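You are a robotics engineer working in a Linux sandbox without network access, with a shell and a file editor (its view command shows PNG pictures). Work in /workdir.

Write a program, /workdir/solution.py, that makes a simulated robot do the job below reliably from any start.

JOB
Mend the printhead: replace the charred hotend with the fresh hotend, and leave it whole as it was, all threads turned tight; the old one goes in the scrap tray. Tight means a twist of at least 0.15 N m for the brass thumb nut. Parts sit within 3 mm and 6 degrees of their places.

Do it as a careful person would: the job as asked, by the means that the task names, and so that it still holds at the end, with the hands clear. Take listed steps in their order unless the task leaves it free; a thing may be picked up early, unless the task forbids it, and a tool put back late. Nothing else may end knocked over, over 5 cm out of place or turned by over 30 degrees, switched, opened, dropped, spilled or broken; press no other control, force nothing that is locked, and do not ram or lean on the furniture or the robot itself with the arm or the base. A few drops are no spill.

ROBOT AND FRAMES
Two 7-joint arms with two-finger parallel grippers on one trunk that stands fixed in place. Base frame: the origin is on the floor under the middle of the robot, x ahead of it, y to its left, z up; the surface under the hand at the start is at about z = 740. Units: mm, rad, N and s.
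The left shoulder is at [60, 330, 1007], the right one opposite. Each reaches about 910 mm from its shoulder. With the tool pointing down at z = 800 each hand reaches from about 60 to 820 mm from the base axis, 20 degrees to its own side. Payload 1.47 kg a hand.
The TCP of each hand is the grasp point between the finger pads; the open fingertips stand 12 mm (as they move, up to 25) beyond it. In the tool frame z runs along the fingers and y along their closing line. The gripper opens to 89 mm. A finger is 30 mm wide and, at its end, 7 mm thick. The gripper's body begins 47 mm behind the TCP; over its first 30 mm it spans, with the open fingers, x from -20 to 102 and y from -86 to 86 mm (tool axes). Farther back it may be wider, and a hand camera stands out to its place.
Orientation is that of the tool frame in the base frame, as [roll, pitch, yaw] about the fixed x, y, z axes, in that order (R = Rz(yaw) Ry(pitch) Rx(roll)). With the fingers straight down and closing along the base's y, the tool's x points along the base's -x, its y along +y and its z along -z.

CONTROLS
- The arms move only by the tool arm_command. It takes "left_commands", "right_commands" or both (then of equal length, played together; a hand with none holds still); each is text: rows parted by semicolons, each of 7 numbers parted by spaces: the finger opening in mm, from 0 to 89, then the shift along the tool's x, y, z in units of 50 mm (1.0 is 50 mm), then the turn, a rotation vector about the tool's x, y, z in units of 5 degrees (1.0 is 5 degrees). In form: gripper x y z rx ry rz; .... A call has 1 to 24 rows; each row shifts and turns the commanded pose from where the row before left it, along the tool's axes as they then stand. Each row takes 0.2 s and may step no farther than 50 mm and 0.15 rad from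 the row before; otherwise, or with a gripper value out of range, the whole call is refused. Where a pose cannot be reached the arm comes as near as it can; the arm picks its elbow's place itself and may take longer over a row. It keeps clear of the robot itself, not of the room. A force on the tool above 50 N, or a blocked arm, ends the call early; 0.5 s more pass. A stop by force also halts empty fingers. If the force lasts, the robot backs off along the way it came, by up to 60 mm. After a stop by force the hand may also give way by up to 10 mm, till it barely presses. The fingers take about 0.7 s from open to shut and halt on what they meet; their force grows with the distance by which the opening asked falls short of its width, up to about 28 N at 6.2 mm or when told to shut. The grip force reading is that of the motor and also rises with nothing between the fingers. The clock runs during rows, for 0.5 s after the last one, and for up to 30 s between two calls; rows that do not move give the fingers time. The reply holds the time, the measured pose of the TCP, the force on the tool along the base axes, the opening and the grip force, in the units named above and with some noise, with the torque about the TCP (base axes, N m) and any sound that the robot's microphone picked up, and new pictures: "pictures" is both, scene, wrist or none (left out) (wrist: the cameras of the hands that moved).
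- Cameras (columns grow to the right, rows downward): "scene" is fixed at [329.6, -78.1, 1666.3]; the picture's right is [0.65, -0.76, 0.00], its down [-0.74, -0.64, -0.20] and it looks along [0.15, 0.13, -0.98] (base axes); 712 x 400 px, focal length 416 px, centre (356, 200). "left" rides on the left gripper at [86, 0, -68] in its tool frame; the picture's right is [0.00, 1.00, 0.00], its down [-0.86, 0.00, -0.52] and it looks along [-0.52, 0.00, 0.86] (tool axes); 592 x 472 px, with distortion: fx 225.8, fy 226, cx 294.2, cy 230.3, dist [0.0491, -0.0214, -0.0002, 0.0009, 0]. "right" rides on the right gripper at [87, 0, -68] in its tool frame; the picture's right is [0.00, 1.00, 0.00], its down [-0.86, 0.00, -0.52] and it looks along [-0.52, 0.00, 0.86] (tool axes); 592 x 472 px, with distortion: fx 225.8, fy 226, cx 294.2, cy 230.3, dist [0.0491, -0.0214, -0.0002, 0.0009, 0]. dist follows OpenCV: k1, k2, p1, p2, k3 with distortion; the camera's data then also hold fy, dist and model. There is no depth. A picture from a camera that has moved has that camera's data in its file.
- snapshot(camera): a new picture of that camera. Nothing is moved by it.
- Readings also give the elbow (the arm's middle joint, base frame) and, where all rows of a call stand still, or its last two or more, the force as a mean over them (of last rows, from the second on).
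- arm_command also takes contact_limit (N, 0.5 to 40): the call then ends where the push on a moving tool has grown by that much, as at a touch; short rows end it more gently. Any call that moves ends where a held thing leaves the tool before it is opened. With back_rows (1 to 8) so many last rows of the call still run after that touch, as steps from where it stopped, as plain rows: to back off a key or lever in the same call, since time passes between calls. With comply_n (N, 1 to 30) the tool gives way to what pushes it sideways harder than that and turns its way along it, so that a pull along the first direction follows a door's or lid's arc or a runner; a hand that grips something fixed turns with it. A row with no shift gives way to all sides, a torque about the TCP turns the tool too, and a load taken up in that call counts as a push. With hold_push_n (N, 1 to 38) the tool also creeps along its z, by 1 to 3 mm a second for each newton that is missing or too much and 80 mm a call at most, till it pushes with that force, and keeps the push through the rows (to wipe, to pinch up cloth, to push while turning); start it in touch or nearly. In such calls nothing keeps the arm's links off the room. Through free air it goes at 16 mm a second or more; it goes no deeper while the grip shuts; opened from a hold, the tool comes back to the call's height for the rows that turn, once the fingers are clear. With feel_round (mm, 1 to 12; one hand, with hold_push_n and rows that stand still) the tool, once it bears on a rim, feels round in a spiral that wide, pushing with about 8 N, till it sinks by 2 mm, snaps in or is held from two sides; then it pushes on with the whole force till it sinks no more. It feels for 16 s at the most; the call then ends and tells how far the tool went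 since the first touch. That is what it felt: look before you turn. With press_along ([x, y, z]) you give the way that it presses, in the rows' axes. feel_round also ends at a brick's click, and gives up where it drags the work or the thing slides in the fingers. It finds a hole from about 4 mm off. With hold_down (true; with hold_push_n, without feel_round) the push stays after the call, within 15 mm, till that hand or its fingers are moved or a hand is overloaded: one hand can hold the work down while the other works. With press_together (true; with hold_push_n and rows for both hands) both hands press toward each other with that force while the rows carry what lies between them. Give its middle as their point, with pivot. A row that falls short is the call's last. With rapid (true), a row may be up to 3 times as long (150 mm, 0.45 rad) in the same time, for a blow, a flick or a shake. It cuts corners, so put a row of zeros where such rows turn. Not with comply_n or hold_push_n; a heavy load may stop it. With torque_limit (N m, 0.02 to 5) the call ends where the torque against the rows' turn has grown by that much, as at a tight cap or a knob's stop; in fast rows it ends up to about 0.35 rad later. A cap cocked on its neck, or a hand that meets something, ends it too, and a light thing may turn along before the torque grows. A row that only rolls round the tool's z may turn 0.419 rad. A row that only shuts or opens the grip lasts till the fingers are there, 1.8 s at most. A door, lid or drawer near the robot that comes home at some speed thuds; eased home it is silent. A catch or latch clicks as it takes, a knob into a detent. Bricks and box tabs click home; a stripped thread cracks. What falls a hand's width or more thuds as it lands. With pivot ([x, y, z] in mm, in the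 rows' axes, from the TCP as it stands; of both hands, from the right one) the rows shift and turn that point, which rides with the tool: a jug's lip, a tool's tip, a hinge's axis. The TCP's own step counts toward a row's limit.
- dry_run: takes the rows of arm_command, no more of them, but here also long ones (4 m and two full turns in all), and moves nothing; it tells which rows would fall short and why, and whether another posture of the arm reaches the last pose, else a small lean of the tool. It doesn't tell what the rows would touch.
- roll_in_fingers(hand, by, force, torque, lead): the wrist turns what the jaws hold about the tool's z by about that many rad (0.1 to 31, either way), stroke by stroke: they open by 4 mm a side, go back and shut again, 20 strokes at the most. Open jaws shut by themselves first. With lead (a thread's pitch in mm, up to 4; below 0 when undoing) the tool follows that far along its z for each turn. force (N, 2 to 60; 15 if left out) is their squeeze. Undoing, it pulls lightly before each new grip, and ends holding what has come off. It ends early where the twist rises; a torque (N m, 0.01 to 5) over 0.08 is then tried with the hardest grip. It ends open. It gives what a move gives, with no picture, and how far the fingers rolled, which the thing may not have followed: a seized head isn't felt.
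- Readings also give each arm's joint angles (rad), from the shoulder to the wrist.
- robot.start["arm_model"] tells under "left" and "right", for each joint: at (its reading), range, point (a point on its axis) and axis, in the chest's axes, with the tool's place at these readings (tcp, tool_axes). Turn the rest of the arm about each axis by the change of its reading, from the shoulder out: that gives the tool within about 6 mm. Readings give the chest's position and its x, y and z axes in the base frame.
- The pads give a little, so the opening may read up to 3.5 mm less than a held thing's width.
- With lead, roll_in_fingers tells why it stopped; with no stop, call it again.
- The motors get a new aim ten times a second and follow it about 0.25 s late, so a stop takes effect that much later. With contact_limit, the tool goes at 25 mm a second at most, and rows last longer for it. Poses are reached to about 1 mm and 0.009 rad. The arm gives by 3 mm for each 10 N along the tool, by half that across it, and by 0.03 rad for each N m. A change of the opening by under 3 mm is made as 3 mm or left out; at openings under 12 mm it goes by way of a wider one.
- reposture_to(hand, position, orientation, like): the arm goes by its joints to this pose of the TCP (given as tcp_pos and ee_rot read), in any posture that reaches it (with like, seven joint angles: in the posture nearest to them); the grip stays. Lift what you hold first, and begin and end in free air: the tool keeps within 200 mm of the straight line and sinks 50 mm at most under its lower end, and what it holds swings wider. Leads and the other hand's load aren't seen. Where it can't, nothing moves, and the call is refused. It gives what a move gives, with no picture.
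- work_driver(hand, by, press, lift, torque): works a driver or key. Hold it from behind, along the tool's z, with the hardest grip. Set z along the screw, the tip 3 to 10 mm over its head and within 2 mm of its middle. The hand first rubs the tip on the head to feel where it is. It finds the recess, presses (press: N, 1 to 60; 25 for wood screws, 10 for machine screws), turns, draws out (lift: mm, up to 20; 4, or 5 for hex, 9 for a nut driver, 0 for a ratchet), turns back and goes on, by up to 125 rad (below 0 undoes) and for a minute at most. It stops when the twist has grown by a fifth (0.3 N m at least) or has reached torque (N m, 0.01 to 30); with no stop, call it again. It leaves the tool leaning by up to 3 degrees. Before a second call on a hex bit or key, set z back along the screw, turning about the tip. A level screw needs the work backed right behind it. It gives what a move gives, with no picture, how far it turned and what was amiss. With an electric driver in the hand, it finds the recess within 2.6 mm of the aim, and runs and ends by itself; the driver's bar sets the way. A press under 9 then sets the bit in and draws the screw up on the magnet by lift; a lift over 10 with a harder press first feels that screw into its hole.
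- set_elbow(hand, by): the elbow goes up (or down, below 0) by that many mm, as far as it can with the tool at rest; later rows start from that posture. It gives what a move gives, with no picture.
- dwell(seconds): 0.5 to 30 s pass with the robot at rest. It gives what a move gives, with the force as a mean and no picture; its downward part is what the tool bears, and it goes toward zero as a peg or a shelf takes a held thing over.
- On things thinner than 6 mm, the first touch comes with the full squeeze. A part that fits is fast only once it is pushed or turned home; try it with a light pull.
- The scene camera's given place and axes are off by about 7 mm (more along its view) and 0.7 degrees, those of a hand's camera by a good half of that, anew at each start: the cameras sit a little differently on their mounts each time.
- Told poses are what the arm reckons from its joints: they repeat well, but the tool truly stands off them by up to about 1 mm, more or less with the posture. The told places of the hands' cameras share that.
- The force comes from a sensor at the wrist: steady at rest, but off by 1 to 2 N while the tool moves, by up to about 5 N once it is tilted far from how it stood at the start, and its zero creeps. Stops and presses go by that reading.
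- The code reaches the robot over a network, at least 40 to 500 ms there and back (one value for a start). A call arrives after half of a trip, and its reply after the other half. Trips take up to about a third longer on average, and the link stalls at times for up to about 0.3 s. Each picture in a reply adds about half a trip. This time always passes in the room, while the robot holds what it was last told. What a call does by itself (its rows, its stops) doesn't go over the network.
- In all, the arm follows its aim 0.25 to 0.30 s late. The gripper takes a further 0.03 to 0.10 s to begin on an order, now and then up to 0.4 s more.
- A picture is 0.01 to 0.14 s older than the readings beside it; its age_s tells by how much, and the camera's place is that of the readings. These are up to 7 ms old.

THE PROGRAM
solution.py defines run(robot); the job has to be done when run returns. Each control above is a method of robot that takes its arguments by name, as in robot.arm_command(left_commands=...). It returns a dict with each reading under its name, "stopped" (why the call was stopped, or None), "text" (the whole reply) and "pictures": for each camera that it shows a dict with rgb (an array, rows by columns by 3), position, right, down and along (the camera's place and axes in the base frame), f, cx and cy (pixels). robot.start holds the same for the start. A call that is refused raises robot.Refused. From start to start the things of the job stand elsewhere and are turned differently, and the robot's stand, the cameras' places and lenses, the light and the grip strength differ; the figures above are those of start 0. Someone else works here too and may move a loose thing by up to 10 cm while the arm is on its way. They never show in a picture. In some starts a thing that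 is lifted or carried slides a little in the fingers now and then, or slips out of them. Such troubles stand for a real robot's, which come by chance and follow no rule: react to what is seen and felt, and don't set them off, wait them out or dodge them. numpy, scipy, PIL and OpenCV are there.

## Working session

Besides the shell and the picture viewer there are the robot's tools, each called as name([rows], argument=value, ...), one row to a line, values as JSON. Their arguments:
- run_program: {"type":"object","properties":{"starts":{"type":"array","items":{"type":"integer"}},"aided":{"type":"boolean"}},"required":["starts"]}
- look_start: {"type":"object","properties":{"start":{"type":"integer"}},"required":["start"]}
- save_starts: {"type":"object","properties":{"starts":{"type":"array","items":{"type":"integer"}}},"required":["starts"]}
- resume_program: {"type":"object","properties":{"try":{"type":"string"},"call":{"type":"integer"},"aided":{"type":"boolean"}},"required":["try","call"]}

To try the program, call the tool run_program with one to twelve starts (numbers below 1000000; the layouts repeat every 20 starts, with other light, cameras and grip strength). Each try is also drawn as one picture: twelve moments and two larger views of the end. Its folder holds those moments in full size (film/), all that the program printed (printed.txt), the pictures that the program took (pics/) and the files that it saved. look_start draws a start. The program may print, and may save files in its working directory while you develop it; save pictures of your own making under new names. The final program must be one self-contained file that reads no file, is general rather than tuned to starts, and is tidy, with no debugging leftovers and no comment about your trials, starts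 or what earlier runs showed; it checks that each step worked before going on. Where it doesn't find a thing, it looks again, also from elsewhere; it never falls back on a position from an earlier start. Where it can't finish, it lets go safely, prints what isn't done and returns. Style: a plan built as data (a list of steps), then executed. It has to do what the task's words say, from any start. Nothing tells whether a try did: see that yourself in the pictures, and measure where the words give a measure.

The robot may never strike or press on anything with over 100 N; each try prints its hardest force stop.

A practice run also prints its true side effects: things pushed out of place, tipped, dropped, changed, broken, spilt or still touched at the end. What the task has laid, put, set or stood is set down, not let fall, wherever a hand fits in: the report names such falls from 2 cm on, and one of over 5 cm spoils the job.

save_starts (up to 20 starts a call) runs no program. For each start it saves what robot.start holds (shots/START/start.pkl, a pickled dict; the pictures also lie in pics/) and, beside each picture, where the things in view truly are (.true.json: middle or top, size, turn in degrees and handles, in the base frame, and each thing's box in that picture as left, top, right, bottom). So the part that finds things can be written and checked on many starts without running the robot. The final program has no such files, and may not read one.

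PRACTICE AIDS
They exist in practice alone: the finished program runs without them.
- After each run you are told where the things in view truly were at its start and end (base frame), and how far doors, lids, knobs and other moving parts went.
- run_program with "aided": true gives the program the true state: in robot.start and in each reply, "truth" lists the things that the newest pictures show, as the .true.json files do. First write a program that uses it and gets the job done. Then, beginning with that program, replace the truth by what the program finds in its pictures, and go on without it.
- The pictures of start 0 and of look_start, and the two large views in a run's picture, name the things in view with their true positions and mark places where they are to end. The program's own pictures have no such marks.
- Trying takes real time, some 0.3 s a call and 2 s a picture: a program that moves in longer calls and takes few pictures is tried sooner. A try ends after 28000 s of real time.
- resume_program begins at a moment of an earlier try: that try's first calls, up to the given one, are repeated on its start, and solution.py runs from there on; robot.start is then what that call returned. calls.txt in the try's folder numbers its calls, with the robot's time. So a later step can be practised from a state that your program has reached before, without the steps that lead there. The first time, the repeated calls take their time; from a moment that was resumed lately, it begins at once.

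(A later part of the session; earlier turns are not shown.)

```bash
cd /workdir/dev; cat parts/p3_hand.py parts/p4_parts.py
```

```text
# ---------------------------------------------------------------------------
# Moving a hand
# ---------------------------------------------------------------------------

UP = np.array([0.0, 0.0, 1.0])
OPEN = 89.0
WRIST_LIMIT = 2.85                   # how far the last joint is used, either way
FAST_ROLL = 0.415                    # per row
ARM_REACH = 712.0                    # level distance of the wrist from the shoulder
HAND_LENGTH = 200.0
ELBOW_UP = [0.0, -0.5, 0.0, 2.3, 0.0, 1.3]   # from this posture the arm stretches out with no joint at its end


class Trouble(Exception):
    """Something went otherwise than the step needs."""


def tool_axes(yaw, lean=0.0):
    """Fingers down and the camera looking along the level direction `yaw`; a lean lifts the camera's side."""
    return turn_z(yaw) @ np.diag([-1.0, 1.0, -1.0]) @ Rot.from_euler("y", lean).as_matrix()


def finger_reach(opening):
    """How far the fingertips stand beyond the TCP."""
    return float(np.interp(opening, [0, 15, 25, 40, 60, 89], [23.5, 24.6, 24.6, 23.5, 20.5, 12.0]))


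class Hand:
    """One arm with its gripper and camera.  Every move starts from the measured pose."""

    def __init__(self, robot, side, parts):
        self.robot, self.side, self.parts = robot, side, parts
        self.sign = 1.0 if side == "left" else -1.0
        self.shoulder = np.array([60.0, self.sign * 330.0])
        self.partner = None          # the other hand
        self.jaws = OPEN             # opening asked
        self.load = None             # the part in the fingers
        self.hold = None             # its pose in the tool frame
        self.mount = np.zeros(6)     # correction of the camera's told place
        self.carriage = None         # the carriage's frame as this hand sees it
        self.yaw, self.wrist = 0.0, robot.start[f"{side}_joint angles"][6]
        self.read(robot.start)
        self.camera = self.tool.local(robot.start["pictures"][side]["position"])

    def read(self, reply):
        def reading(name):
            return np.array(reply[f"{self.side}_{name}"], float)

        self.position, self.opening = reading("tcp_pos"), float(reading("opening"))
        self.tool = Frame(self.position, Rot.from_euler("xyz", reading("ee_rot")).as_matrix())
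        self.twist = reading("ft_torque")[2]
        wrist = reading("joint angles")[6]
        expected = self.yaw + self.sign * (wrist - self.wrist)
        self.yaw, self.wrist = expected + wrap(self.tool.yaw + np.pi - expected), wrist

    def held_pose(self):
        return self.tool.outer(self.hold)

    def check_load(self):
        if self.load and self.opening < 6.0:
            part, self.load = self.load, None
            part.leave(self.held_pose(), known=False)
            raise Trouble(f"the {part.name} slipped out of the fingers")

    def look(self):
        """A picture at rest, its place reckoned from the tool's, so that seeing and moving agree."""
        reply = self.robot.arm_command(**{f"{self.side}_commands": self.row()}, pictures="wrist")
        self.read(reply)
        self.check_load()
        return View(dict(reply["pictures"][self.side], position=self.tool.place(self.camera)), self.mount)

    def reaches(self, point):
        return np.linalg.norm(point[:2] - self.shoulder) < ARM_REACH

    def within_reach(self, point):
        """The place nearest to `point` that the hand reaches with ease."""
        way = point[:2] - self.shoulder
        return at_height(self.shoulder + way * min(1.0, (ARM_REACH - 12.0) / np.linalg.norm(way)), point[2])

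    def yaw_range(self):
        """The least and the greatest yaw that the wrist allows about here."""
        middle = self.yaw - self.sign * self.wrist
        return middle - WRIST_LIMIT, middle + WRIST_LIMIT

    def facing(self, yaw, period=2 * np.pi):
        """The yaw like `yaw`, give or take whole periods, that suits the wrist best."""
        low, high = self.yaw_range()
        middle = (low + high) / 2
        return float(np.clip(middle + wrap(yaw - middle, period), low, high))

    def row(self, shift=(0.0, 0.0, 0.0), turn=(0.0, 0.0, 0.0)):
        return " ".join(f"{value:.5f}" for value in (self.jaws, *np.divide(shift, 50.0), *np.degrees(turn) / 5.0))

    def roll_rows(self, yaw_change, step=FAST_ROLL):
        count = int(np.ceil(abs(yaw_change) / step))
        return [self.row(turn=(0.0, 0.0, -yaw_change / count)) for _ in range(count)]

    def shift_rows(self, shift, step):
        count = max(1, int(np.ceil(np.linalg.norm(shift) / step)))
        return [self.row(shift @ self.tool.axes / count)] * count

    def play(self, rows, **guards):
        """Play rows; True if one of the guards ended them."""
        for first in range(0, len(rows), 24):
            reply = self.robot.arm_command(**{f"{self.side}_commands": "; ".join(rows[first:first + 24])}, **guards)
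            self.read(reply)
            stopped = reply["stopped"] or ""
            self.check_load()
            if "out of reach" in reply["text"]:
                raise Trouble(f"a pose is out of the {self.side} arm's reach")
            if stopped and (not guards or "passed its limit" in stopped):
                raise Trouble(f"the {self.side} hand was stopped: {stopped}")
            if stopped:
                return True
        return False

    def move(self, target, yaw=None, lean=0.0, step=40.0):
        """Turn upright to `yaw`, then go straight to `target`."""
        yaw = self.yaw if yaw is None else yaw
        if abs(yaw - self.yaw) > 0.25 and self.tool.axes[2, 2] > -0.99:
            self.move(self.within_reach(self.position))
        rows, axes = [], self.tool.axes
        if abs(yaw - self.yaw) > 0.25:
            rows, axes = self.roll_rows(yaw - self.yaw), axes @ turn_z(self.yaw - yaw)
        shift = np.asarray(target, float) - self.position
        turn = Rot.from_matrix(axes.T @ tool_axes(yaw, lean)).as_rotvec()
        count = int(np.ceil(max(np.linalg.norm(shift) / step, np.linalg.norm(turn) / 0.14, 1.0)))
        for _ in range(count):
            rows.append(self.row(shift @ axes / count, turn / count))
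            axes = axes @ Rot.from_rotvec(turn / count).as_matrix()
        self.play(rows)

    def line_up(self, target, yaw, lean=0.0):
        """Come onto `target` from just above.  Half of each miss is corrected: the rest is scatter."""
        self.move(target + 7.5 * UP, yaw, lean, step=25.0)
        for height in (5.0, 2.5, 0.0):
            self.move(at_height((target + self.position) / 2, target[2] + height), (yaw + self.yaw) / 2, lean)

    def rise(self, z, step=20.0, **guards):
        """Go straight up to the height z; True if one of the guards ended that."""
        return z > self.position[2] + 1.0 and self.play(self.shift_rows(UP * (z - self.position[2]), step), **guards)

    def feel_down(self, z, step=2.0):
        """Go straight down to the height z; True if something is touched on the way."""
        return self.play(self.shift_rows(UP * (z - self.position[2]), step), contact_limit=3.0)

    def raise_elbow(self):
        """Take the posture with the elbow up, at the same pose; where that is refused, the arm stays as it is."""
        angles, like = Rot.from_matrix(self.tool.axes).as_euler("xyz").tolist(), [*ELBOW_UP, float(self.wrist)]
        with suppress(self.robot.Refused):
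            self.read(self.robot.reposture_to(hand=self.side, position=self.position.tolist(), orientation=angles, like=like))

    def set_jaws(self, opening):
        self.jaws = opening
        self.play([self.row()])
# ---------------------------------------------------------------------------
# The parts
# ---------------------------------------------------------------------------

# `middle` lies between the pads and `depth` over the fingertips.  Only a `usual` grip serves to fit the part.
Grip = namedtuple("Grip", "middle yaw width depth cost usual lean", defaults=[False, 0.0])
JAW_ROOM = 11.0                      # the jaws open by so much more than the part's width
FINGER_HALF = 15.0
GRIP_LEAN = np.radians(22.0)
LEVEL = 0.25                         # a tilt below this can't be told from none
AXIS_UP = Rot.from_euler("y", -np.pi / 2).as_matrix()


def leaning(grip, lean, cost):
    """The grip with a leaning hand, whose lower fingertip corners come no deeper."""
    return grip._replace(lean=lean, depth=grip.depth - FINGER_HALF * np.tan(abs(lean)), cost=grip.cost + cost, usual=False)


class Part:
    """What is known of one part.  The subclasses tell how it looks, is gripped and goes into its seat."""

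    def __init__(self, name, shape, seat, home, fitted=True):
        self.name, self.shape = name, shape
        self.seat = seat             # its pose in the carriage frame
        self.home = home             # about where it is laid on the board
        self.fitted = fitted
        self.pose = None             # its pose while it lies loose, if that is known
        self.place = None            # where it was last seen or left
        self.refused = []            # grips that have failed where it lies

    def whereabouts(self, carriage):
        return carriage.outer(self.seat) if self.fitted else self.pose

    def leave(self, pose, known=True):
        if self.place is None or np.linalg.norm(pose.origin - self.place) > 8.0:
            self.refused = []
        self.pose, self.place, self.fitted = pose if known else None, pose.origin, False

    def seen_at(self, pose, carriage):
        self.leave(self.settled(pose, carriage.origin[2]) or pose)

    def settled(self, pose, board):
        """The exact pose, if the part seems to lie on the board the right way up; else None."""
        if abs(pose.origin[2] - board - self.rest_height) > 3.0 or self.tilt(pose) > LEVEL:
            return None
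        return Frame(at_height(pose.origin, board + self.rest_height), self.levelled(pose))

    def levelled(self, pose):
        return turn_z(pose.yaw)

    def tilt(self, pose):
        return np.arccos(np.clip(pose.axes[2] @ self.upward, -1.0, 1.0))

    def tipping_cost(self, pose, grip):
        """A part on its side should have its top toward the camera: that side comes up when the hand leans."""
        return 4.0 * (pose.axes @ self.upward @ turn_z(grip.yaw)[:, 0] > 0.5)

    def resting_yaw(self, hand):
        """The hand's yaw for laying the part down as it sits in its seat."""
        return hand.facing(hand.yaw + hand.carriage.yaw + self.seat.yaw - hand.held_pose().yaw, self.period)

    def grips_across(self, pose, stations):
        """Grips square to the main axis, from (place on the axis, width, depth, cost)."""
        return [Grip(pose.place([x, 0.0, 0.0]), pose.yaw + turn, width, depth - less, cost + 0.5 * less)
                for x, width, depth, cost in stations for turn in (0.0, np.pi) for less in (0.0, depth - 2.0)]

    def grips_along(self, pose, length, depth, cost):
        """Grips by the two ends, in the middle of the pads or, to spare a wall, at their edge."""
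        slope = abs(pose.axes[2, 0])
        return [Grip(Frame(pose.origin, pose.yaw).place([0.0, aside, 0.0]), pose.yaw + side * np.pi / 2, length,
                     depth + length / 2 * slope, cost + 0.3 * abs(aside), aside == cost == 0.0)
                for side in (-1, 1) for aside in (0.0, -9.0, 9.0) if slope < 0.12]


class Nut(Part):
    looks, least_rating = [("brass", -99.0, 99.0)], 0.8
    rest_height, footprint, period = NUT_HEIGHT / 2, (56.0, 42.0), np.pi / 2
    standoff, entry, upward = THREAD_LENGTH, STUD_TOP - NUT_SEAT - THREAD_LENGTH + 1.0, np.array([1.0, 0.0, 0.0])

    def __init__(self, name, y):
        super().__init__(name, nut_shape(), Frame([0.0, y, NUT_SEAT + NUT_HEIGHT / 2], AXIS_UP), (0.0, 3.1 * y))
        self.top = np.array([0.0, y, NUT_TOP])
        self.backed = 0.0            # how far it stands off its seat along the thread

    def seen_at(self, pose, carriage):
        super().seen_at(pose, carriage)
        offset = carriage.local(pose.origin) - self.seat.origin
        if np.linalg.norm(offset[:2]) < 2.5 and -2.0 < offset[2] < THREAD_LENGTH + 2.0 and self.tilt(pose) < LEVEL:
            self.fitted, self.backed = True, offset[2]

    def levelled(self, pose):
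        return AXIS_UP

    def resting_yaw(self, hand):
        return hand.facing(hand.carriage.yaw + np.pi / 2, np.pi)

    def grips(self, pose):
        """Across the disc, or by its faces.  Upside down, it is taken with a lean that adds to that of tipping it."""
        tilt, disc = self.tilt(pose), pose.place([BOSS_HEIGHT / 2, 0.0, 0.0])
        slant = min(tilt, np.pi - tilt)
        ways = [(pose.yaw + turn, NUT_WIDTH, 4.0 * abs(turn)) for turn in (0.0, -0.2, 0.2)]
        if slant < LEVEL:
            ways = [(yaw, NUT_WIDTH, 0.0) for yaw in np.arange(12) * np.pi / 12]
        if slant > 1.2:
            ways.append((pose.yaw + np.pi / 2, NUT_HEIGHT, 2.5))
        depths = (6.5, 3.6, 1.5) if slant > 0.6 else (5.6, 2.0, -0.5) if tilt < 1.0 else (3.0, 0.5)
        grips = [Grip(disc + turn_z(yaw) @ [aside, 0.0, 0.0], yaw + turn, width, depth,
                      cost + 0.15 * abs(aside) + 0.4 * (depths[0] - depth), tilt < LEVEL and aside == 0 and depth == depths[0])
                 for yaw, width, cost in ways for turn in (0.0, np.pi) for aside in (0, -6, 6, -11, 11) for depth in depths]
        return grips + [leaning(Grip(disc + turn_z(yaw + turn) @ [3.0, 0.0, 0.0], yaw + turn, width, 4.5, cost), -GRIP_LEAN, -4.0)
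                        for yaw, width, cost in ways for turn in (0.0, np.pi) if tilt > np.pi - LEVEL]

    def in_hand(self, view, pose):
        hole, score = find_spot(view, pose.origin + NUT_HEIGHT / 2 * UP, NUT_HOLE, 3.0, 6.0, redness)
        return Frame(hole - NUT_HEIGHT / 2 * UP) if score > 0.5 else None

    def misalignment(self, held, seat):
        return 0.0


class Clamp(Part):
    looks, least_rating = [("orange", -99.0, 99.0)], 1.1
    rest_height, footprint, period = CLAMP_HEIGHT / 2, (38.0, 108.0), np.pi
    standoff, entry, upward = 0.0, STUD_TOP - SEAT_Z + 1.0, UP

    def __init__(self, name):
        super().__init__(name, clamp_shape(), Frame([0.0, 0.0, SEAT_Z + CLAMP_HEIGHT / 2], np.pi / 2), (-98.0, 85.0))
        self.top = np.array([0.0, 0.0, NUT_SEAT])

    def grips(self, pose):
        stations = [(x, CLAMP_WIDTH, 4.5, 2.0 + 0.03 * abs(x)) for x in (0, -14, 14, -26, 26, -38, 38)]
        return self.grips_across(pose, stations) + self.grips_along(pose, CLAMP_LENGTH, 2.3, 0.0)

    def in_hand(self, view, pose):
        found = [find_spot(view, Frame(pose.origin, pose.yaw).place([x, 0.0, CLAMP_HEIGHT / 2]), CLAMP_HOLE, 2.0, 7.0, redness)
                 for x in (-STUD_Y, STUD_Y)]
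        (first, _), (second, _) = found
        if min(score for _, score in found) < 0.6 or abs(np.linalg.norm(second - first) - 2 * STUD_Y) > 3.0:
            return None
        return Frame((first + second - CLAMP_HEIGHT * UP) / 2, np.arctan2(*(second - first)[1::-1]))

    def misalignment(self, held, seat):
        return wrap(seat.yaw - held.yaw, np.pi)


class Hotend(Part):
    least_rating = 0.7
    rest_height, footprint, period = SINK_RADIUS, (104.0, 56.0), 2 * np.pi
    standoff, entry, upward = 0.0, 7.0, np.zeros(3)

    def __init__(self, name, fresh):
        super().__init__(name, hotend_shape(fresh), Frame([SEAT_X, 0.0, SEAT_Z]), (-70.0, -130.0 if fresh else 110.0), not fresh)
        fins = ("fins", -11.5, 17.5)
        self.looks = [("blue", -29.0, -13.5), fins] if fresh else [fins, ("burnt", -36.0, -21.0)]
        self.top = np.array([0.0, 0.0, SEAT_Z + SINK_RADIUS - 1.2])   # the fingertips straddle the round sink

    def tilt(self, pose):
        return np.arcsin(min(abs(pose.axes[2, 0]), 1.0))

    def grips(self, pose):
        sink, heater = 2 * SINK_RADIUS, 2 * HEATER_RADIUS
        stations = [(3, sink, 7.0, 2.0), (-10, sink, 7.0, 2.3), (16, sink, 7.0, 2.3), (-20, sink, 7.0, 2.8), (26, sink, 7.0, 2.8),
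                    (-29, heater, 6.0, 2.5), (-37, heater, 6.0, 3.0), (38, heater, 6.0, 4.0)]
        return self.grips_across(pose, stations) + self.grips_along(pose, HOTEND_LENGTH, 5.0, 4.5) + [
            Grip(pose.place([x, 0.0, 0.0]), pose.yaw + np.pi, heater, 6.6, cost, True)
            for x, cost in ((-28.0, 0.0), (-33.0, 0.7)) if self.tilt(pose) < LEVEL]

    def in_hand(self, view, pose):
        """The best edges among shifts along and across the axis and turns, then among ever finer ones."""
        best, spans = np.zeros(3), np.array([4.5, 3.0, 0.1])
        for count in (19, 5, 5, 5):
            trials = best + spans * (np.mgrid[:count, :count, :count].reshape(3, -1).T * 2 / (count - 1) - 1)
            origins = Frame(pose.origin, pose.yaw).place(trials * [1.0, 1.0, 0.0])
            ratings = sharpness([view], self.shape, origins, Rot.from_euler("z", pose.yaw + trials[:, 2:]).as_matrix())
            best, spans = trials[np.argmax(ratings)], spans * 2 / (count - 1)
        note("in hand", best, float(ratings.max()))  #DEV
        return Frame(origins[np.argmax(ratings)], pose.yaw + best[2]) if ratings.max() > 0.3 else None

    def misalignment(self, held, seat):
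        return wrap(seat.yaw - held.yaw)


def others(hand, part):
    """The other parts whose poses are known, with these poses."""
    known = [(other, other.whereabouts(hand.carriage)) for other in hand.parts if other is not part]
    return [(other, pose) for other, pose in known if pose]


def twins_of(hand, part):
    """For each look, the points of everything else that has it."""
    twins = dict(dict.fromkeys(("brass", "blue", "fins"), np.zeros((0, 3))), orange=hand.carriage.place(BLOCK))
    for other, pose in others(hand, part):
        look = "fins" if isinstance(other, Hotend) else other.looks[0][0]
        twins[look] = np.r_[twins[look], pose.place(other.shape.points)]
    return dict(twins, burnt=np.r_[twins["orange"], twins["brass"]])


class Relief:
    """The height of everything known on the bench but one part, widened by a margin."""

    HALF = np.array([300, 560])

    def __init__(self, hand, part, margin):
        self.carriage = hand.carriage
        x, y = np.meshgrid(*[np.arange(-half, half + 1) for half in self.HALF], indexing="ij")
        top = np.full(x.shape, -BOARD_THICKNESS)
        for middle_x, middle_y, length, width, height in FIXTURES:
            top[(np.abs(x - middle_x) <= length) & (np.abs(y - middle_y) <= width) & (top < height)] = height
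        loose = np.full(x.shape, -BOARD_THICKNESS)
        for other, pose in others(hand, part):
            points = pose.place(other.shape.points)
            np.maximum.at(loose, self.index(points), points[:, 2] - self.carriage.origin[2])
        self.top = ndimage.maximum_filter(np.maximum(top, ndimage.grey_closing(loose, 5)), 2 * margin + 1)

    def index(self, points):
        cells = np.clip(np.round(self.carriage.local(points)[..., :2]) + self.HALF, 0, 2 * self.HALF)
        return tuple(np.moveaxis(cells.astype(int), -1, 0))

    def clearance(self, points):
        """How far the lowest of the points stands over what is under it."""
        return float(np.min(points[..., 2] - self.top[self.index(points)]) - self.carriage.origin[2])
```

```bash
cd /workdir/dev; cat parts/p5_handling.py
```

```text
# ---------------------------------------------------------------------------
# Looking for, taking, carrying and laying down a part
# ---------------------------------------------------------------------------

CLEAR = 92.0                         # TCP over the board at which the fingers pass over everything
TIPPING_LEAN = np.radians(58.0)      # a part that is laid down leaning by this settles on its next face


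def hover(hand, point, yaw, height, beyond=20.0):
    """Go over `point`, with the fingers `beyond` it and so out of the camera's way."""
    board = hand.carriage.origin[2]
    hand.rise(board + CLEAR)
    hand.move(hand.within_reach(at_height(point, board + height) + turn_z(yaw) @ [beyond, 0.0, 0.0]), yaw)


def view_from(hand, point, yaw, height, beyond=20.0):
    hover(hand, point, yaw, height, beyond)
    return hand.look()


def look_round(hand, point, height):
    """Four pictures of `point`, each from another side."""
    hand.jaws = OPEN
    hover(hand, point, hand.yaw, height, 25.0)
    yaws = np.mean(hand.yaw_range()) + np.radians([-135.0, -45.0, 45.0, 135.0])
    return [view_from(hand, point, yaw, height, 25.0) for yaw in (yaws if hand.wrist * hand.sign < 0 else yaws[::-1])]


def behind(hand):
    """The yaw at which the camera is over the motor and looks at the studs."""
    return hand.facing(hand.carriage.yaw + np.pi)


def update_carriage(hand, view):
    """The carriage has some play in its frame: take its place from the view if that shows it."""
    fit = fit_carriage([view], hand.carriage, hand.mount)
    note("carriage", fit and hand.carriage.local(fit[0].origin), fit and np.degrees(fit[0].yaw))  #DEV
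    if fit:
        hand.carriage = fit[0]


def look_at_carriage(hand):
    hand.jaws = OPEN
    update_carriage(hand, view_from(hand, hand.carriage.origin, behind(hand), 105.0))


def sightings(hand, part, view):
    """Places on the bench where the view shows the part's colour, the nearest to its last place first."""
    patch = Patch(view, hand.carriage.place([-20.0, 0.0, 15.0]), (180, 480), 1.5, hand.carriage.yaw)
    look = part.looks[0][0]
    image = evidence(view, hand.carriage, look, twins_of(hand, part)[look])
    mask = ndimage.binary_opening(view.sample(patch.points, image) > 0.1)
    places = [at_height(middle, hand.carriage.origin[2]) for middle, _, _ in blobs(patch, mask, 60, 4000)]
    near = hand.carriage.place([*part.home, 0.0]) if part.place is None else part.place
    note("sightings", [hand.carriage.local(place)[:2].round().tolist() for place in places])  #DEV
    return sorted(places, key=lambda place: np.linalg.norm(place - near))[:2]


def likely_places(hand, part):
    """Where the part may lie: where it was left, then where looks from more and more places show it."""
    frame = hand.carriage
    if part.pose:
        yield at_height(part.place, frame.origin[2])
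    first = frame.place([*part.home, 0.0]) if part.place is None else part.place
    for stand in [first] + [frame.place([x, hand.sign * y, 0.0]) for x, y in ((0, 0), (0, 220), (-90, -110), (90, 60))]:
        hand.jaws = OPEN
        for turn in (0.0, np.pi):
            yield from sightings(hand, part, view_from(hand, stand, hand.facing(frame.yaw + hand.sign * 0.3 + turn), 165.0, 0.0))
    yield from sightings(hand, part, View(hand.robot.snapshot(camera="scene")["pictures"]["scene"]))


def locate(hand, part):
    """Find a loose part's pose; returns the pictures that show it."""
    searched = []
    for place in likely_places(hand, part):
        if sum(np.linalg.norm(place - earlier) < 25.0 for earlier in searched) > 1:
            continue
        searched.append(place)
        views = look_round(hand, place, CLEAR + 4.0)
        pose, rating = fit_shape(views, hand.carriage, part.shape, part.looks, twins_of(hand, part), place)
        dev_located(hand, part, place, pose, rating)  #DEV
        if rating > part.least_rating:
            part.seen_at(pose, hand.carriage)
            return views
    part.pose = None
    raise Trouble(f"the {part.name} is not to be seen")


def grip_frame(grip):
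    """The tool's frame in a grip."""
    axes = tool_axes(grip.yaw, grip.lean)
    return Frame(grip.middle - axes[:, 2] * (finger_reach(grip.width) - grip.depth), axes)


def hand_points(grip):
    """Points under and along the two fingers, from their open place to the part's sides, and under the camera."""
    inner, outer = grip.width / 2 + 2.5, (grip.width + JAW_ROOM) / 2 + 7.0
    profile = [(y, 0.0) for y in np.linspace(inner, outer, 4)] + [(outer + 2.5, 12.0), (outer + 5.0, 24.0), (outer + 12.0, 40.0)]
    fingers = [[x, sign * y, finger_reach(grip.width) - back]
               for x in np.linspace(-FINGER_HALF, FINGER_HALF, 11) for sign in (-1, 1) for y, back in profile]
    return grip_frame(grip).place(np.r_[fingers, np.mgrid[70:116:5, -35:36:5, -47:-46].reshape(3, -1).T])


def choose_grip(hand, part, pose, views):
    """The grip with the most room for the fingers, by the relief and by where the views show bare board."""
    relief, board = Relief(hand, part, 1), hand.carriage.origin[2]
    patches = [Patch(view, at_height(pose.origin, board), 90.0, 1.0) for view in views]
    bare = np.any([bare_board(patch) for patch in patches], axis=0)
    grips, rated = part.grips(pose), []
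    if not hand.reaches(pose.origin):
        grips += [leaning(grip, GRIP_LEAN, 2.0) for grip in grips if not grip.lean]
    for grip in grips:
        yaw = hand.facing(grip.yaw)
        if abs(wrap(yaw - grip.yaw)) > 0.02 or not hand.reaches(grip_frame(grip).place([0.0, 0.0, -HAND_LENGTH])):
            continue
        tried = any(np.linalg.norm(grip.middle - other.middle) < 6.0 and abs(wrap(yaw - other.yaw, np.pi)) < 0.3
                    for other in part.refused)
        points = hand_points(grip)
        cost = grip.cost + part.tipping_cost(pose, grip) + 0.2 * abs(yaw - hand.yaw) + 12.0 * tried
        cost -= np.clip(1.5 * relief.clearance(points), -10.0, 3.0)
        if patches:
            tips = points[points[:, 2] < min(points[:, 2].min() + 1.0, board + TRAY_RIM)]
            off_carriage = np.any(np.abs(hand.carriage.local(tips)[:, :2]) > FRAME_HALF + 2.0, axis=1)
            covered = ~bare[tuple(np.round(patches[0].index(tips)).astype(int).T)]
            cost += 14.0 * np.sum(covered & off_carriage) / max(len(tips), 1)
        rated.append((cost, grip._replace(yaw=yaw)))
    if not rated:
        raise Trouble(f"the {part.name} lies out of reach")
    cost, grip = min(rated, key=lambda item: item[0])
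    note("grip", pose.local(grip.middle), np.degrees(wrap(grip.yaw - hand.carriage.yaw)).round(), np.array(grip[2:], float), "cost", float(cost), "clear", relief.clearance(hand_points(grip)))  #DEV
    return grip


def shut_on(hand, part, pose, grip):
    """Shut the fingers, which stand round the part, and make sure that they have it."""
    hand.set_jaws(0.0)
    if not -5.0 < hand.opening - grip.width < 7.0:
        raise Trouble(f"the fingers did not get the {part.name}")
    tool = grip_frame(grip)
    hand.load, hand.hold = part, Frame(at_height(tool.origin, hand.position[2]), tool.axes).inner(pose)


def grasp(hand, part, pose, grip):
    """Come down round the part and take it."""
    point, fingers = grip_frame(grip).origin, hand_points(grip)
    over = pose.place(part.shape.points)[:, 2].max() - fingers[:, 2].min()
    over = max(over, -Relief(hand, part, 6).clearance(fingers)) + 4.0
    hand.jaws = grip.width + JAW_ROOM
    if np.linalg.norm((hand.position - point)[:2]) > 5.0 or abs(hand.yaw - grip.yaw) > 0.25:
        hover(hand, point, grip.yaw, max(CLEAR, point[2] + over + 10.0 - hand.carriage.origin[2]), 0.0)
    hand.line_up(point + over * UP, grip.yaw, grip.lean)
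    part.refused.append(grip)
    spare = 2.0 if grip.usual else max(grip.depth - 3.0, 1.5)
    if hand.feel_down(point[2], step=4.0) and hand.position[2] > point[2] + spare:
        raise Trouble(f"the fingers do not get round the {part.name}")
    shut_on(hand, part, pose, grip)


def open_and_rise(hand):
    hand.load = None
    hand.set_jaws(min(hand.opening + JAW_ROOM, OPEN))
    hand.rise(hand.position[2] + 35.0)


def release(hand):
    hand.load.leave(hand.held_pose())
    open_and_rise(hand)


def load_points(hand):
    """Points of the held part and of the fingertips, in the tool frame."""
    tips = [[x, y * (hand.opening / 2 + 7.0), finger_reach(hand.opening)] for x in (-FINGER_HALF, 0, FINGER_HALF) for y in (-1, 1)]
    return np.r_[hand.hold.place(hand.load.shape.points), tips]


def carry(hand, point, yaw):
    """Lift the held part just clear of all that is on the way, turn to `yaw` and bring the TCP over `point`."""
    local, relief, start = load_points(hand), Relief(hand, hand.load, 5), hand.position
    way = [Frame(start, tool_axes(turn)) for turn in np.linspace(hand.yaw, yaw, 40)]
    way += [Frame(place, tool_axes(yaw)) for place in np.linspace(start, at_height(point, start[2]), 80)]
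    points = np.array([frame.place(local) for frame in way])
    lift = 6.0 - min(relief.clearance(points), points[..., 2].min() - hand.carriage.origin[2] - TRAY_RIM)
    if hand.rise(start[2] + lift, step=5.0, contact_limit=8.0):
        hand.play(hand.shift_rows(UP * (start[2] - hand.position[2]), 5.0), contact_limit=12.0)
        name = hand.load.name
        release(hand)
        raise Trouble(f"the {name} is stuck")
    hand.load.fitted = False
    hand.move(at_height(point, start[2] + max(lift, 0.0)), yaw, step=25.0)


def set_down(hand, spot, yaw, lean=0.0):
    """Bring the held part's middle over `spot`, lower it till it stands, and let go."""
    part, axes = hand.load, tool_axes(yaw, lean)
    point = at_height(spot - axes @ hand.hold.origin, spot[2] - (load_points(hand) @ axes.T)[:, 2].min())
    carry(hand, point, yaw)
    if lean or hand.position[2] > point[2] + 40.0:
        hand.move(point + 30.0 * UP, yaw, lean, step=20.0)
    touched = hand.feel_down(point[2] + 5.0, step=5.0) or hand.feel_down(point[2] - 16.0)
    note("set down", touched, float(hand.position[2] - point[2]))  #DEV
    if not touched or hand.position[2] > point[2] + 12.0:
        raise Trouble(f"the {part.name} finds no place to stand")
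    release(hand)
    if lean:
        hand.move(at_height(hand.position, spot[2] + CLEAR), yaw)


def free_place(hand, wish, size):
    """A bare place on the board near `wish`, which is in the carriage frame."""
    frame = hand.carriage
    wish = frame.place([*wish, 0.0])
    for turn in (0.0, np.pi):
        view = view_from(hand, wish, hand.facing(hand.yaw + turn), 165.0, 45.0)
        spot = free_spot(view, wish, size, frame.yaw, hand.reaches)
        note("free place", spot is not None and frame.local(spot))  #DEV
        if spot is not None:
            return spot
    raise Trouble("there is no free place on the board")


def lay_out(hand, part, pose, grip, wish):
    """Move the part to a free place on the board; one that lies on a wrong face is tipped to the next."""
    tip = part.tilt(pose) > 1.2 and grip.width > CLAMP_WIDTH
    if tip:
        wish = (-85.0, np.copysign(110.0, -hand.carriage.origin[1]))
    spot = free_place(hand, wish, np.maximum(part.footprint, 70.0 * tip))
    grasp(hand, part, pose, grip)
    if tip:
        set_down(hand, spot, behind(hand), TIPPING_LEAN)
    else:
        set_down(hand, spot, part.resting_yaw(hand))


def fetch(hand, part):
    """Have the other hand bring a part that lies beyond this one's reach."""
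    helper = hand.partner
    stand_aside(hand)
    try:
        views = locate(helper, part)
        lay_out(helper, part, part.pose, choose_grip(helper, part, part.pose, views), (-100.0, part.home[1]))
    finally:
        let_go(helper)
        stand_aside(helper)


def make_room(hand, part):
    """Lay the nuts and the clamp elsewhere if they lie close to the part."""
    for other, pose in others(hand, part):
        if not other.fitted and not isinstance(other, Hotend) and np.linalg.norm(pose.origin - part.place) < 65.0:
            views = locate(hand, other)
            lay_out(hand, other, other.pose, choose_grip(hand, other, other.pose, views), other.home)


def find_grip(hand, part):
    """The part's pose, in its seat or wherever it lies, and the best grip on it."""
    if part.fitted:
        look_at_carriage(hand)
        pose = part.whereabouts(hand.carriage)
        return pose, choose_grip(hand, part, pose, [])
    if len(part.refused) == 2:
        make_room(hand, part)
    views = locate(hand, part)
    if not hand.reaches(part.place) and hand.partner.reaches(part.place):
        fetch(hand, part)
        views = locate(hand, part)
    return part.pose, choose_grip(hand, part, part.pose, views)


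def let_go(hand):
    """Lay down what the hand holds, at a free place or else right below, and bring the fingers clear."""
    if hand.load and not hand.load.fitted:
        part = hand.load
        try:
            carry(hand, hand.position, hand.yaw)
            set_down(hand, free_place(hand, (-100.0, part.home[1]), part.footprint), part.resting_yaw(hand))
        except Trouble:
            if hand.load:
                hand.feel_down(hand.carriage.origin[2], step=5.0)
                release(hand)
    if hand.jaws < JAW_ROOM:
        open_and_rise(hand)
    hand.rise(BOARD_HEIGHT + CLEAR + 5.0)
    hand.move(hand.position)


def stand_aside(hand, _=None):
    hand.rise(BOARD_HEIGHT + CLEAR)
    hand.move([400.0, hand.sign * 360.0, 1020.0], hand.facing(hand.sign * np.pi / 2))
    hand.raise_elbow()
```

```bash
cd /workdir/dev; cat parts/p6_steps.py parts/p7_plan.py hooks.py
```

```text
# ---------------------------------------------------------------------------
# Steps.  Each begins and ends with an empty hand, and can be begun anew.
# ---------------------------------------------------------------------------

SEATED, TIGHT, FIRM = 0.1, 0.17, 0.21    # twists (N m): met the seat; surely over the 0.15 asked for; aimed at
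ASIDE = [(0.0, 0.0), (0.7, 0.0), (-0.7, 0.0), (0.0, 0.0), (1.4, 0.0), (-1.4, 0.0), (0.0, 0.8), (0.0, -0.8), (2.1, 0.0), (0.0, 0.0)]


def carriage_guesses(hand):
    """Where the carriage may be: by what is known, then by looks from more and more places."""
    if hand.partner.carriage:
        yield hand.partner.carriage.origin
    yield from guess_carriages(hand.look(), BOARD_HEIGHT)[:2]
    yield from guess_carriages(View(hand.robot.snapshot(camera="scene")["pictures"]["scene"]), BOARD_HEIGHT)[:2]
    for x, y in ((520.0, 0.0), (600.0, hand.sign * 150.0), (400.0, 0.0)):
        hand.move([x, y, 1020.0], hand.facing(hand.sign * 0.2))
        yield from guess_carriages(hand.look(), BOARD_HEIGHT)[:2]


def feel_top(hand, part, search=4.0):
    """Touch the top of a fitted part with the fingertips; returns by how much it stands too high."""
    hand.jaws = 6.0
    point = hand.carriage.place(part.top) + finger_reach(hand.jaws) * UP
    hover(hand, point, hand.facing(hand.carriage.yaw, np.pi), max(CLEAR, part.top[2] + 36.0 + search), 0.0)
    touched = hand.feel_down(point[2] + search, step=5.0) or hand.feel_down(point[2] - search)
    excess = hand.position[2] - point[2]
    note("top", part.name, touched, float(excess))  #DEV
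    hand.rise(hand.position[2] + 15.0)
    if not touched:
        raise Trouble(f"the {part.name} is not felt in its place")
    return excess


def survey(hand, nut):
    """Find the carriage, learn how this hand's camera sits, and feel the carriage's height."""
    hand.jaws, hand.mount = OPEN, np.zeros(6)
    hand.rise(BOARD_HEIGHT + 170.0)
    for guess in carriage_guesses(hand):
        hand.move(hand.within_reach(guess + [15.0, 0.0, 170.0]), hand.facing(hand.sign * 0.2))
        hand.carriage = search_carriage(hand.look(), guess)
        if hand.carriage:
            break
    else:
        raise Trouble("the carriage is not to be seen")
    views = look_round(hand, hand.carriage.place([15.0, 0.0, 0.0]), 102.0)
    for felt in (False, True):
        fit = fit_carriage(views, hand.carriage, hand.mount, calibrate=True, with_nuts=True)
        if fit is None:
            raise Trouble("the pictures of the carriage do not agree")
        hand.carriage, hand.mount = fit
        if not felt:
            hand.carriage.origin[2] += feel_top(hand, nut, 14.0)


def nut_grip(hand, nut, yaw):
    """The nut's pose on its stud, and the grip for turning it."""
    pose = hand.carriage.outer(nut.seat)
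    pose.origin[2] += np.clip(nut.backed, 0.0, THREAD_LENGTH)
    return pose, Grip(pose.origin, yaw, NUT_WIDTH, 3.6, 0.0)


def regrip_nut(hand, nut, yaw):
    """Open, turn the wrist back round the nut, centre on it and shut again; returns the twist read while open."""
    pose, grip = nut_grip(hand, nut, yaw)
    hand.load, hand.jaws = None, grip.width + JAW_ROOM
    hand.play([hand.row()] + hand.roll_rows(yaw - hand.yaw))
    hand.move(hand.position + (grip_frame(grip).origin - hand.position) * [0.5, 0.5, 1.0])
    idle = hand.twist
    shut_on(hand, nut, pose, grip)
    return idle


def wrist_span(hand, nut):
    """Go over the nut; returns the least and the greatest yaw there."""
    hand.jaws = NUT_WIDTH + JAW_ROOM
    hover(hand, hand.carriage.place(nut.top), hand.yaw, CLEAR + 14.0, 0.0)
    return hand.yaw_range()


def comes_free(hand):
    """Pull lightly on the held nut; True if it follows."""
    height = hand.position[2]
    hand.play(hand.shift_rows(3.5 * UP, 3.5) + [hand.row()])
    return hand.position[2] - height > 2.0


def unscrew(hand, nut):
    """Turn the nut back stroke by stroke; ends holding it, free of the thread but still on its stud."""
    low, high = wrist_span(hand, nut)
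    grasp(hand, nut, *nut_grip(hand, nut, low))
    for _ in range(12):
        hand.play(hand.roll_rows(high - hand.yaw))
        nut.backed += PITCH * (high - low) / (2 * np.pi)
        if nut.backed > THREAD_LENGTH - 0.5 and comes_free(hand):
            yaw = high - (high - nut.resting_yaw(hand)) % np.pi
            hand.play(hand.roll_rows(yaw - hand.yaw))
            nut.fitted = False
            return yaw
        regrip_nut(hand, nut, low)
    raise Trouble(f"the {nut.name} does not come off")


def lies_clear(hand, part):
    """Whether a loose part lies on the bench beside the carriage."""
    points = hand.carriage.local(part.pose.place(part.shape.points))
    return points[:, 2].min() < 3.0 and np.all(np.any(np.abs(points[:, :2]) > FRAME_HALF, axis=1))


def take_off(hand, part):
    """Take a nut or the clamp off the printhead and lay it on the board."""
    pose, grip = find_grip(hand, part)
    if part.fitted and isinstance(part, Nut):
        spot = free_place(hand, part.home, part.footprint)
        set_down(hand, spot, unscrew(hand, part))
    elif part.fitted or not lies_clear(hand, part):
        lay_out(hand, part, pose, grip, part.home)


def look_for_tray(hand):
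    frame, hand.jaws = hand.carriage, OPEN
    for y, turn in ((130.0, np.pi), (220.0, 0.0), (0.0, np.pi), (-60.0, 0.0)):
        tray = find_tray(view_from(hand, frame.place([0.0, y, 0.0]), hand.facing(frame.yaw + turn), 190.0, 0.0), frame)
        if tray:
            return tray
    raise Trouble("the scrap tray is not to be seen")


def scrap(hand, hotend):
    """Lay the hotend in the scrap tray, and see that it lies there."""
    for _ in range(3):
        tray = look_for_tray(hand)
        pose, grip = find_grip(hand, hotend)
        points = tray.local(pose.place(hotend.shape.points))
        if np.all(np.abs(points[:, :2]) < TRAY_SIZE / 2 + 2.0) and points[:, 2].min() < TRAY_FLOOR + 4.0:
            return
        from_seat = hotend.fitted
        grasp(hand, hotend, pose, grip)
        if from_seat:
            carry(hand, hand.position - hand.carriage.axes @ [22.0, 0.0, 0.0], hand.yaw)
        yaw = hand.facing(hand.yaw + tray.yaw - hand.held_pose().yaw, np.pi)
        set_down(hand, tray.place([0.0, 0.0, TRAY_FLOOR]), yaw)
    raise Trouble(f"the {hotend.name} does not stay in the tray")


def take_for_fitting(hand, part):
    """Take the part in its usual grip, after laying it out anew if need be; False if it is found in its place."""
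    for _ in range(6):
        pose, grip = find_grip(hand, part)
        if part.fitted:
            return False
        if grip.usual and part.settled(pose, hand.carriage.origin[2]):
            grasp(hand, part, pose, grip)
            return True
        lay_out(hand, part, pose, grip, part.home)
    raise Trouble(f"the {part.name} does not come to lie right")


def aim(hand, part):
    """See how the part sits in the fingers; returns the TCP's place and the yaw that bring it into its seat."""
    view = hand.look()
    update_carriage(hand, view)
    expected, seat = hand.held_pose(), hand.carriage.outer(part.seat)
    held = part.in_hand(view, expected)
    if held is None:
        raise Trouble(f"the {part.name} sits askew in the fingers")
    # To the camera a shift toward it and a slide downward look alike, so that direction is trusted in part only.
    sight, turn = turn_z(hand.yaw)[:, 0], part.misalignment(held, seat)
    note("held", part.name, (held.origin - expected.origin) @ turn_z(hand.yaw), float(np.degrees(turn)))  #DEV
    middle = held.origin - 0.4 * sight * (sight @ (held.origin - expected.origin))
    return seat.origin + part.standoff * UP + turn_z(turn) @ (hand.position - middle), hand.yaw + turn


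def insert(hand, part):
    """Lower the held part into its seat; where it catches, look again and try a little aside."""
    for aside in ASIDE:
        point, yaw = aim(hand, part)
        hand.line_up(point + hand.carriage.axes @ [*aside, part.entry + 2.0], yaw)
        touched = hand.feel_down(point[2] - 5.0, step=1.5)
        note("insert", part.name, aside, touched, (hand.position - point) @ turn_z(yaw))  #DEV
        if not touched:
            break
        if hand.position[2] < point[2] + 2.5:
            return
        hand.rise(point[2] + part.entry + 9.0)
    raise Trouble(f"the {part.name} does not go into its place")


def fit(hand, part):
    """Put a loose part in its place: a nut on the start of its thread, the others fully home."""
    look_at_carriage(hand)
    if part.fitted or not take_for_fitting(hand, part):
        return
    seat, yaw = hand.carriage.outer(part.seat), behind(hand)
    point = seat.origin - tool_axes(yaw) @ hand.hold.origin
    if isinstance(part, Hotend):
        carry(hand, point - hand.carriage.axes @ [22.0, 0.0, 0.0], yaw)
    carry(hand, point, yaw)
    insert(hand, part)
    release(hand)
    if isinstance(part, Nut):
        part.backed = THREAD_LENGTH
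    elif feel_top(hand, part) > 1.8:
        raise Trouble(f"the {part.name} stands too high")
    part.fitted = True


def tighten(hand, nut, yaw):
    """Turn the nut on in small steps, so far that the pads ride over its knurl; returns the greatest twist felt."""
    idle, twists = regrip_nut(hand, nut, yaw + 1.1), []
    while len(twists) < 14 or len(twists) < 28 and SEATED < max(twists) < FIRM:
        hand.play(hand.roll_rows(-0.08) + [hand.row()])
        twists.append(hand.twist - idle)
    note("twist", float(max(twists)), len(twists))  #DEV
    return max(twists)


def run_down(hand, nut, low, high):
    """Turn the held nut on stroke by stroke, and tighten it where it resists; returns the greatest twist felt."""
    for _ in range(13):
        hand.play(hand.shift_rows(-1.2 * UP, 2.0))
        resists = hand.play(hand.roll_rows(low - high, FAST_ROLL if nut.backed > 1.2 else 0.14), torque_limit=0.09)
        nut.backed -= PITCH * (high - hand.yaw) / (2 * np.pi)
        note("resists with backed", float(nut.backed)) if resists else None  #DEV
        twist = tighten(hand, nut, (low + high) / 2) if resists else 0.0
        if twist > SEATED:
            return twist
        regrip_nut(hand, nut, high)
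    return 0.0


def screw_on(hand, nut):
    """Put the nut on its stud, run it down and turn it tight."""
    fit(hand, nut)
    low, high = wrist_span(hand, nut)
    grasp(hand, nut, *nut_grip(hand, nut, high))
    twist = run_down(hand, nut, low, high)
    open_and_rise(hand)
    nut.backed = feel_top(hand, nut, 8.0)
    if nut.backed > 1.8:
        take_off(hand, nut)
        raise Trouble(f"the {nut.name} does not go home on its thread")
    if twist < TIGHT:
        raise Trouble(f"the {nut.name} is not tight")
# ---------------------------------------------------------------------------
# The plan
# ---------------------------------------------------------------------------

Step = namedtuple("Step", "title action hand part")
ATTEMPTS = 8


def build_plan(robot):
    left_nut, right_nut = Nut("left thumb nut", STUD_Y), Nut("right thumb nut", -STUD_Y)
    clamp, charred, fresh = Clamp("clamp"), Hotend("charred hotend", fresh=False), Hotend("fresh hotend", fresh=True)
    left, right = (Hand(robot, side, [left_nut, right_nut, clamp, charred, fresh]) for side in ("left", "right"))
    left.partner, right.partner = right, left
    return [
        Step("clear the right hand", stand_aside, right, None),
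        Step("clear the left hand", stand_aside, left, None),
        Step("find the printhead with the left hand", survey, left, left_nut),
        Step("clear the left hand", stand_aside, left, None),
        Step("find the printhead with the right hand", survey, right, right_nut),
        Step("take off the right thumb nut", take_off, right, right_nut),
        Step("clear the right hand", stand_aside, right, None),
        Step("take off the left thumb nut", take_off, left, left_nut),
        Step("take off the clamp", take_off, left, clamp),
        Step("lay the charred hotend in the scrap tray", scrap, left, charred),
        Step("clear the left hand", stand_aside, left, None),
        Step("seat the fresh hotend", fit, right, fresh),
        Step("clear the right hand", stand_aside, right, None),
        Step("put the clamp back", fit, left, clamp),
        Step("screw the left thumb nut on tight", screw_on, left, left_nut),
        Step("clear the left hand", stand_aside, left, None),
        Step("screw the right thumb nut on tight", screw_on, right, right_nut),
        Step("clear the right hand", stand_aside, right, None),
    ]


def attempt(robot, title, action, *arguments):
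    """Do one action; if it meets trouble, say so and return False."""
    try:
        action(*arguments)
    except (Trouble, robot.Refused) as trouble:
        print(f"{title}: {trouble}")
        note("TROUBLE", trouble)  #DEV
        return False
    return True


def carry_out(robot, step):
    """Do a step, anew after each trouble; True once it has worked."""
    for _ in range(ATTEMPTS):
        if attempt(robot, step.title, step.action, step.hand, step.part):
            return True
        attempt(robot, "let go", let_go, step.hand)
        attempt(robot, "clear the hand", stand_aside, step.hand)
    return False


def run(robot):
    plan = build_plan(robot)
    plan = dev_start(robot, plan)  #DEV
    for number, step in enumerate(plan):
        dev_step(step)  #DEV
        if not carry_out(robot, step):
            print("Not done: " + "; ".join(later.title for later in plan[number:] if later.part))
            return
    print("The printhead is mended.")
# ---- dev hooks ----
import pickle, base64, time
np.set_printoptions(precision=2, suppress=True, linewidth=200)
DEV = dict(log=None, calls=0, t=0.0, pics=0, plan=None, truth=None)
RESUME = None
def note(*a):
    if DEV['log'] is None: DEV['log'] = open('log.txt', 'w')
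    print('#', *[round(x, 3) if isinstance(x, float) else x for x in a], file=DEV['log'], flush=True)
SHORT = {'brass thumb nut': 'nut', 'hotend clamp': 'clamp', 'fresh hotend': 'fresh', 'charred hotend': 'char', 'scrap tray': 'tray', 'printhead carriage': 'car'}
def truths(rep): return ' '.join(f"{SHORT[x['name']]}{[int(v) for v in x['centre']]}y{x['yaw']:.0f}t{x['tilt']}".replace(' ', '') for x in rep.get('truth') or [] if x['name'] in SHORT)
class Spy:
    def __init__(s, robot): s.r, s.start, s.Refused = robot, robot.start, robot.Refused
    def __getattr__(s, name):
        def call(**kw):
            rep = getattr(s.r, name)(**kw); DEV['calls'] += 1; DEV['rep'] = rep
            if name == 'snapshot':
                note(DEV['calls'], 'look', kw['camera'], truths(rep)); return rep
            if name == 'reposture_to':
                note(DEV['calls'], 'reposture', rep[kw['hand'] + '_joint angles']); return rep
            h = 'left' if 'left_commands' in kw or kw.get('hand') == 'left' else 'right'
            rows = kw.get(h + '_commands', '').split(';')
            extra = [l[:130] for l in rep['text'].split('\n') if not l.startswith(('left_', 'right_', 'chest', 't:', 'right joints', 'left joints', 'stops so far'))]
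            extra = ['TOUCH' if 'as much as was asked' in l and 'force' in l else l for l in extra]
            R = Rot.from_euler('xyz', rep[h + '_ee_rot']).as_matrix(); DEV['t'] = rep['t']
            if 'pictures' in kw:
                note(DEV['calls'], 'look', h[0], rep[h + '_tcp_pos'], truths(rep)); return rep
            print(DEV['calls'], '%.1f' % rep['t'], h[0], len(rows), 'g%s' % rows[0].split('.')[0].strip(), rep[h + '_tcp_pos'], 'y%.1f' % np.degrees(np.arctan2(-R[1, 0], -R[0, 0])), 'j%.2f' % rep[h + '_joint angles'][6],
                  'F', rep[h + '_contact_force'], 'T', rep[h + '_ft_torque'][2], 'o', rep[h + '_opening'], *[f'{k}={v}' for k, v in kw.items() if 'commands' not in k], *extra, file=DEV['log'], flush=True)
            return rep
        return call
_look = Hand.look
def fr_(f): return f and (f.origin.tolist(), f.axes.tolist())
def _spy_look(h):
    v = _look(h); v.number = DEV['calls']
    pic = dict(v.picture); pic['rgb'] = np.asarray(pic['rgb'], np.uint8)
    pickle.dump(dict(pic=pic, truth=DEV['rep'].get('truth'), mount=h.mount, carriage=fr_(h.carriage), tcp=h.position, yaw=h.yaw, axes=h.tool.axes, side=h.side, load=h.load and h.load.name, hold=fr_(h.load and h.hold)), open('v%03d.pkl' % DEV['calls'], 'wb'))
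    DEV.setdefault('looks', []).append(DEV['calls'])
    return v
Hand.look = _spy_look
def dev_located(hand, part, place, pose, rating):
    key = {'left thumb nut': 'nut', 'right thumb nut': 'nut', 'clamp': 'clamp', 'fresh hotend': 'fresh', 'charred hotend': 'char'}[part.name]
    tr = [x for x in DEV['rep'].get('truth') or [] if SHORT.get(x['name']) == key]
    tr = min(tr, key=lambda x: np.linalg.norm(np.array(x['centre']) - (pose.origin if pose else place))) if tr else None
    note('LOCATED', key, pose and hand.carriage.local(pose.origin), pose and 'az %.0f tilt %.0f' % (np.degrees(pose.yaw), np.degrees(part.tilt(pose))), 'rating', rating, tr and pose and ('err', (pose.origin - tr['centre']).round(1).tolist(), tr['yaw'], tr['tilt']))
    with open('located.txt', 'a') as f:
        print(repr(dict(looks=DEV['looks'][-4:], part=part.name, place=place.tolist(), pose=fr_(pose), rating=float(rating), truth=tr, others=[(o.name, fr_(p)) for o, p in others(hand, part)])), file=f)
def dev_state(plan):
    hands = {s.hand.side: {k: getattr(s.hand, k) for k in ('mount', 'carriage', 'yaw', 'wrist', 'jaws')} for s in plan}
    parts = {p.name: {k: getattr(p, k) for k in ('fitted', 'pose', 'place', 'backed') if hasattr(p, k)} for p in plan[0].hand.parts}
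    def plain(v): return ('F', fr_(v)) if isinstance(v, Frame) else ('A', v.tolist()) if isinstance(v, np.ndarray) else v if v is None or isinstance(v, bool) else float(v)
    return {n: {a: {k: plain(v) for k, v in d.items()} for a, d in g.items()} for n, g in (('hands', hands), ('parts', parts))}
def dev_start(robot, plan):
    note('start'); DEV['plan'] = plan
    DEV['rng'] = np.random.default_rng(int(abs(robot.start['left_tcp_pos'][0]) * 10) + DROPS['seed'])
    spy = Spy(robot)
    for s in plan: s.hand.robot = spy
    if RESUME:
        def rich(v): return (Frame(*v[1]) if v[0] == 'F' else np.array(v[1])) if isinstance(v, tuple) else v
        DEV['calls'] = RESUME['calls']
        for s in plan: vars(s.hand).update({k: rich(v) for k, v in RESUME['hands'][s.hand.side].items()})
        for p in plan[0].hand.parts: vars(p).update({k: rich(v) for k, v in RESUME['parts'][p.name].items()})
        return plan[RESUME['index']:RESUME.get('stop')]
    return plan
def dev_step(step):
    index = [s is step for s in DEV['plan']].index(True); DEV['dropped'] = 0
    note('STEP', index, step.title, 'after call', DEV['calls'], 't', DEV['t'])
    with open('states.txt', 'a') as f: print(repr(dict(dev_state(DEV['plan']), index=index, calls=DEV['calls'])), file=f)
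# ---- deliberate drops, to practise the recovery ----
DROPS = dict(p=0.0, seed=0, span=(2, 22))
_carry, _play, _grasp, _release = carry, Hand.play, grasp, release
def grasp(hand, part, pose, grip):
    DEV['drop'] = None; DEV['armed'] = True
    return _grasp(hand, part, pose, grip)
def release(hand):
    DEV['drop'] = None
    return _release(hand)
def carry(hand, point, yaw):
    if DEV.pop('armed', None) and not DEV['dropped'] and DEV['rng'].random() < DROPS['p']:
        DEV['drop'] = int(DEV['rng'].integers(*DROPS['span'])); DEV['dropped'] += 1
    return _carry(hand, point, yaw)
def _drop_play(h, rows, **guards):
    k = DEV.get('drop')
    if k is None or not h.load: return _play(h, rows, **guards)
    if k >= len(rows):
        DEV['drop'] = k - len(rows); return _play(h, rows, **guards)
    DEV['drop'] = None; wide = '%.1f' % min(h.opening + 8, 89)
    rows = rows[:k] + [' '.join([wide] + r.split()[1:]) for r in (rows[k:k + 3] + [h.row()] * 3)[:3]]
    load, h.load = h.load, None
    _play(h, rows, **guards); note('DROPPED', load.name, h.carriage.local(h.position))
    h.load = load; h.rise(h.position[2] + 8) if False else None
    h.load = None; h.jaws = float(wide); h.rise(h.carriage.origin[2] + CLEAR); load.leave(h.held_pose(), known=False)
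    raise Trouble('dev drop of the ' + load.name)
Hand.play = _drop_play
_build_plan = build_plan
def build_plan(robot):
    for side in ('left', 'right'):
        if side not in robot.start['pictures']: robot.start['pictures'][side] = robot.snapshot(camera=side)['pictures'][side]
    return _build_plan(robot)
```

```bash
cd /workdir/dev; awk 'length > 130 {print FILENAME": "FNR": "length}' parts/*.py; python3 build.py; cat lint.py
```

```text
parts/p0_model.py: 123: 131
parts/p2c_fit.py: 5: 132
parts/p2c_fit.py: 108: 203
parts/p5_handling.py: 130: 197
parts/p5_handling.py: 172: 131
parts/p6_steps.py: 6: 131
1644 lines
import ast, sys, builtins, symtable, collections
src=open('/workdir/solution.py').read(); top=symtable.symtable(src,'s','exec')
defined={s.get_name() for s in top.get_symbols() if s.is_assigned() or s.is_imported()}|set(dir(builtins))
used=collections.Counter()
def walk(t):
    for s in t.get_symbols():
        if s.is_referenced() and (s.is_global() or t is top):
            used[s.get_name()]+=1
            if s.get_name() not in defined: print('undefined',s.get_name(),'in',t.get_name())
    for c in t.get_children(): walk(c)
walk(top)
print('unused:',[n for n in defined-set(dir(builtins)) if not used[n] and n!='run'])
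print('long lines:',[i+1 for i,l in enumerate(src.splitlines()) if len(l)>120][:40] if 'DEV' not in src else '-')
```

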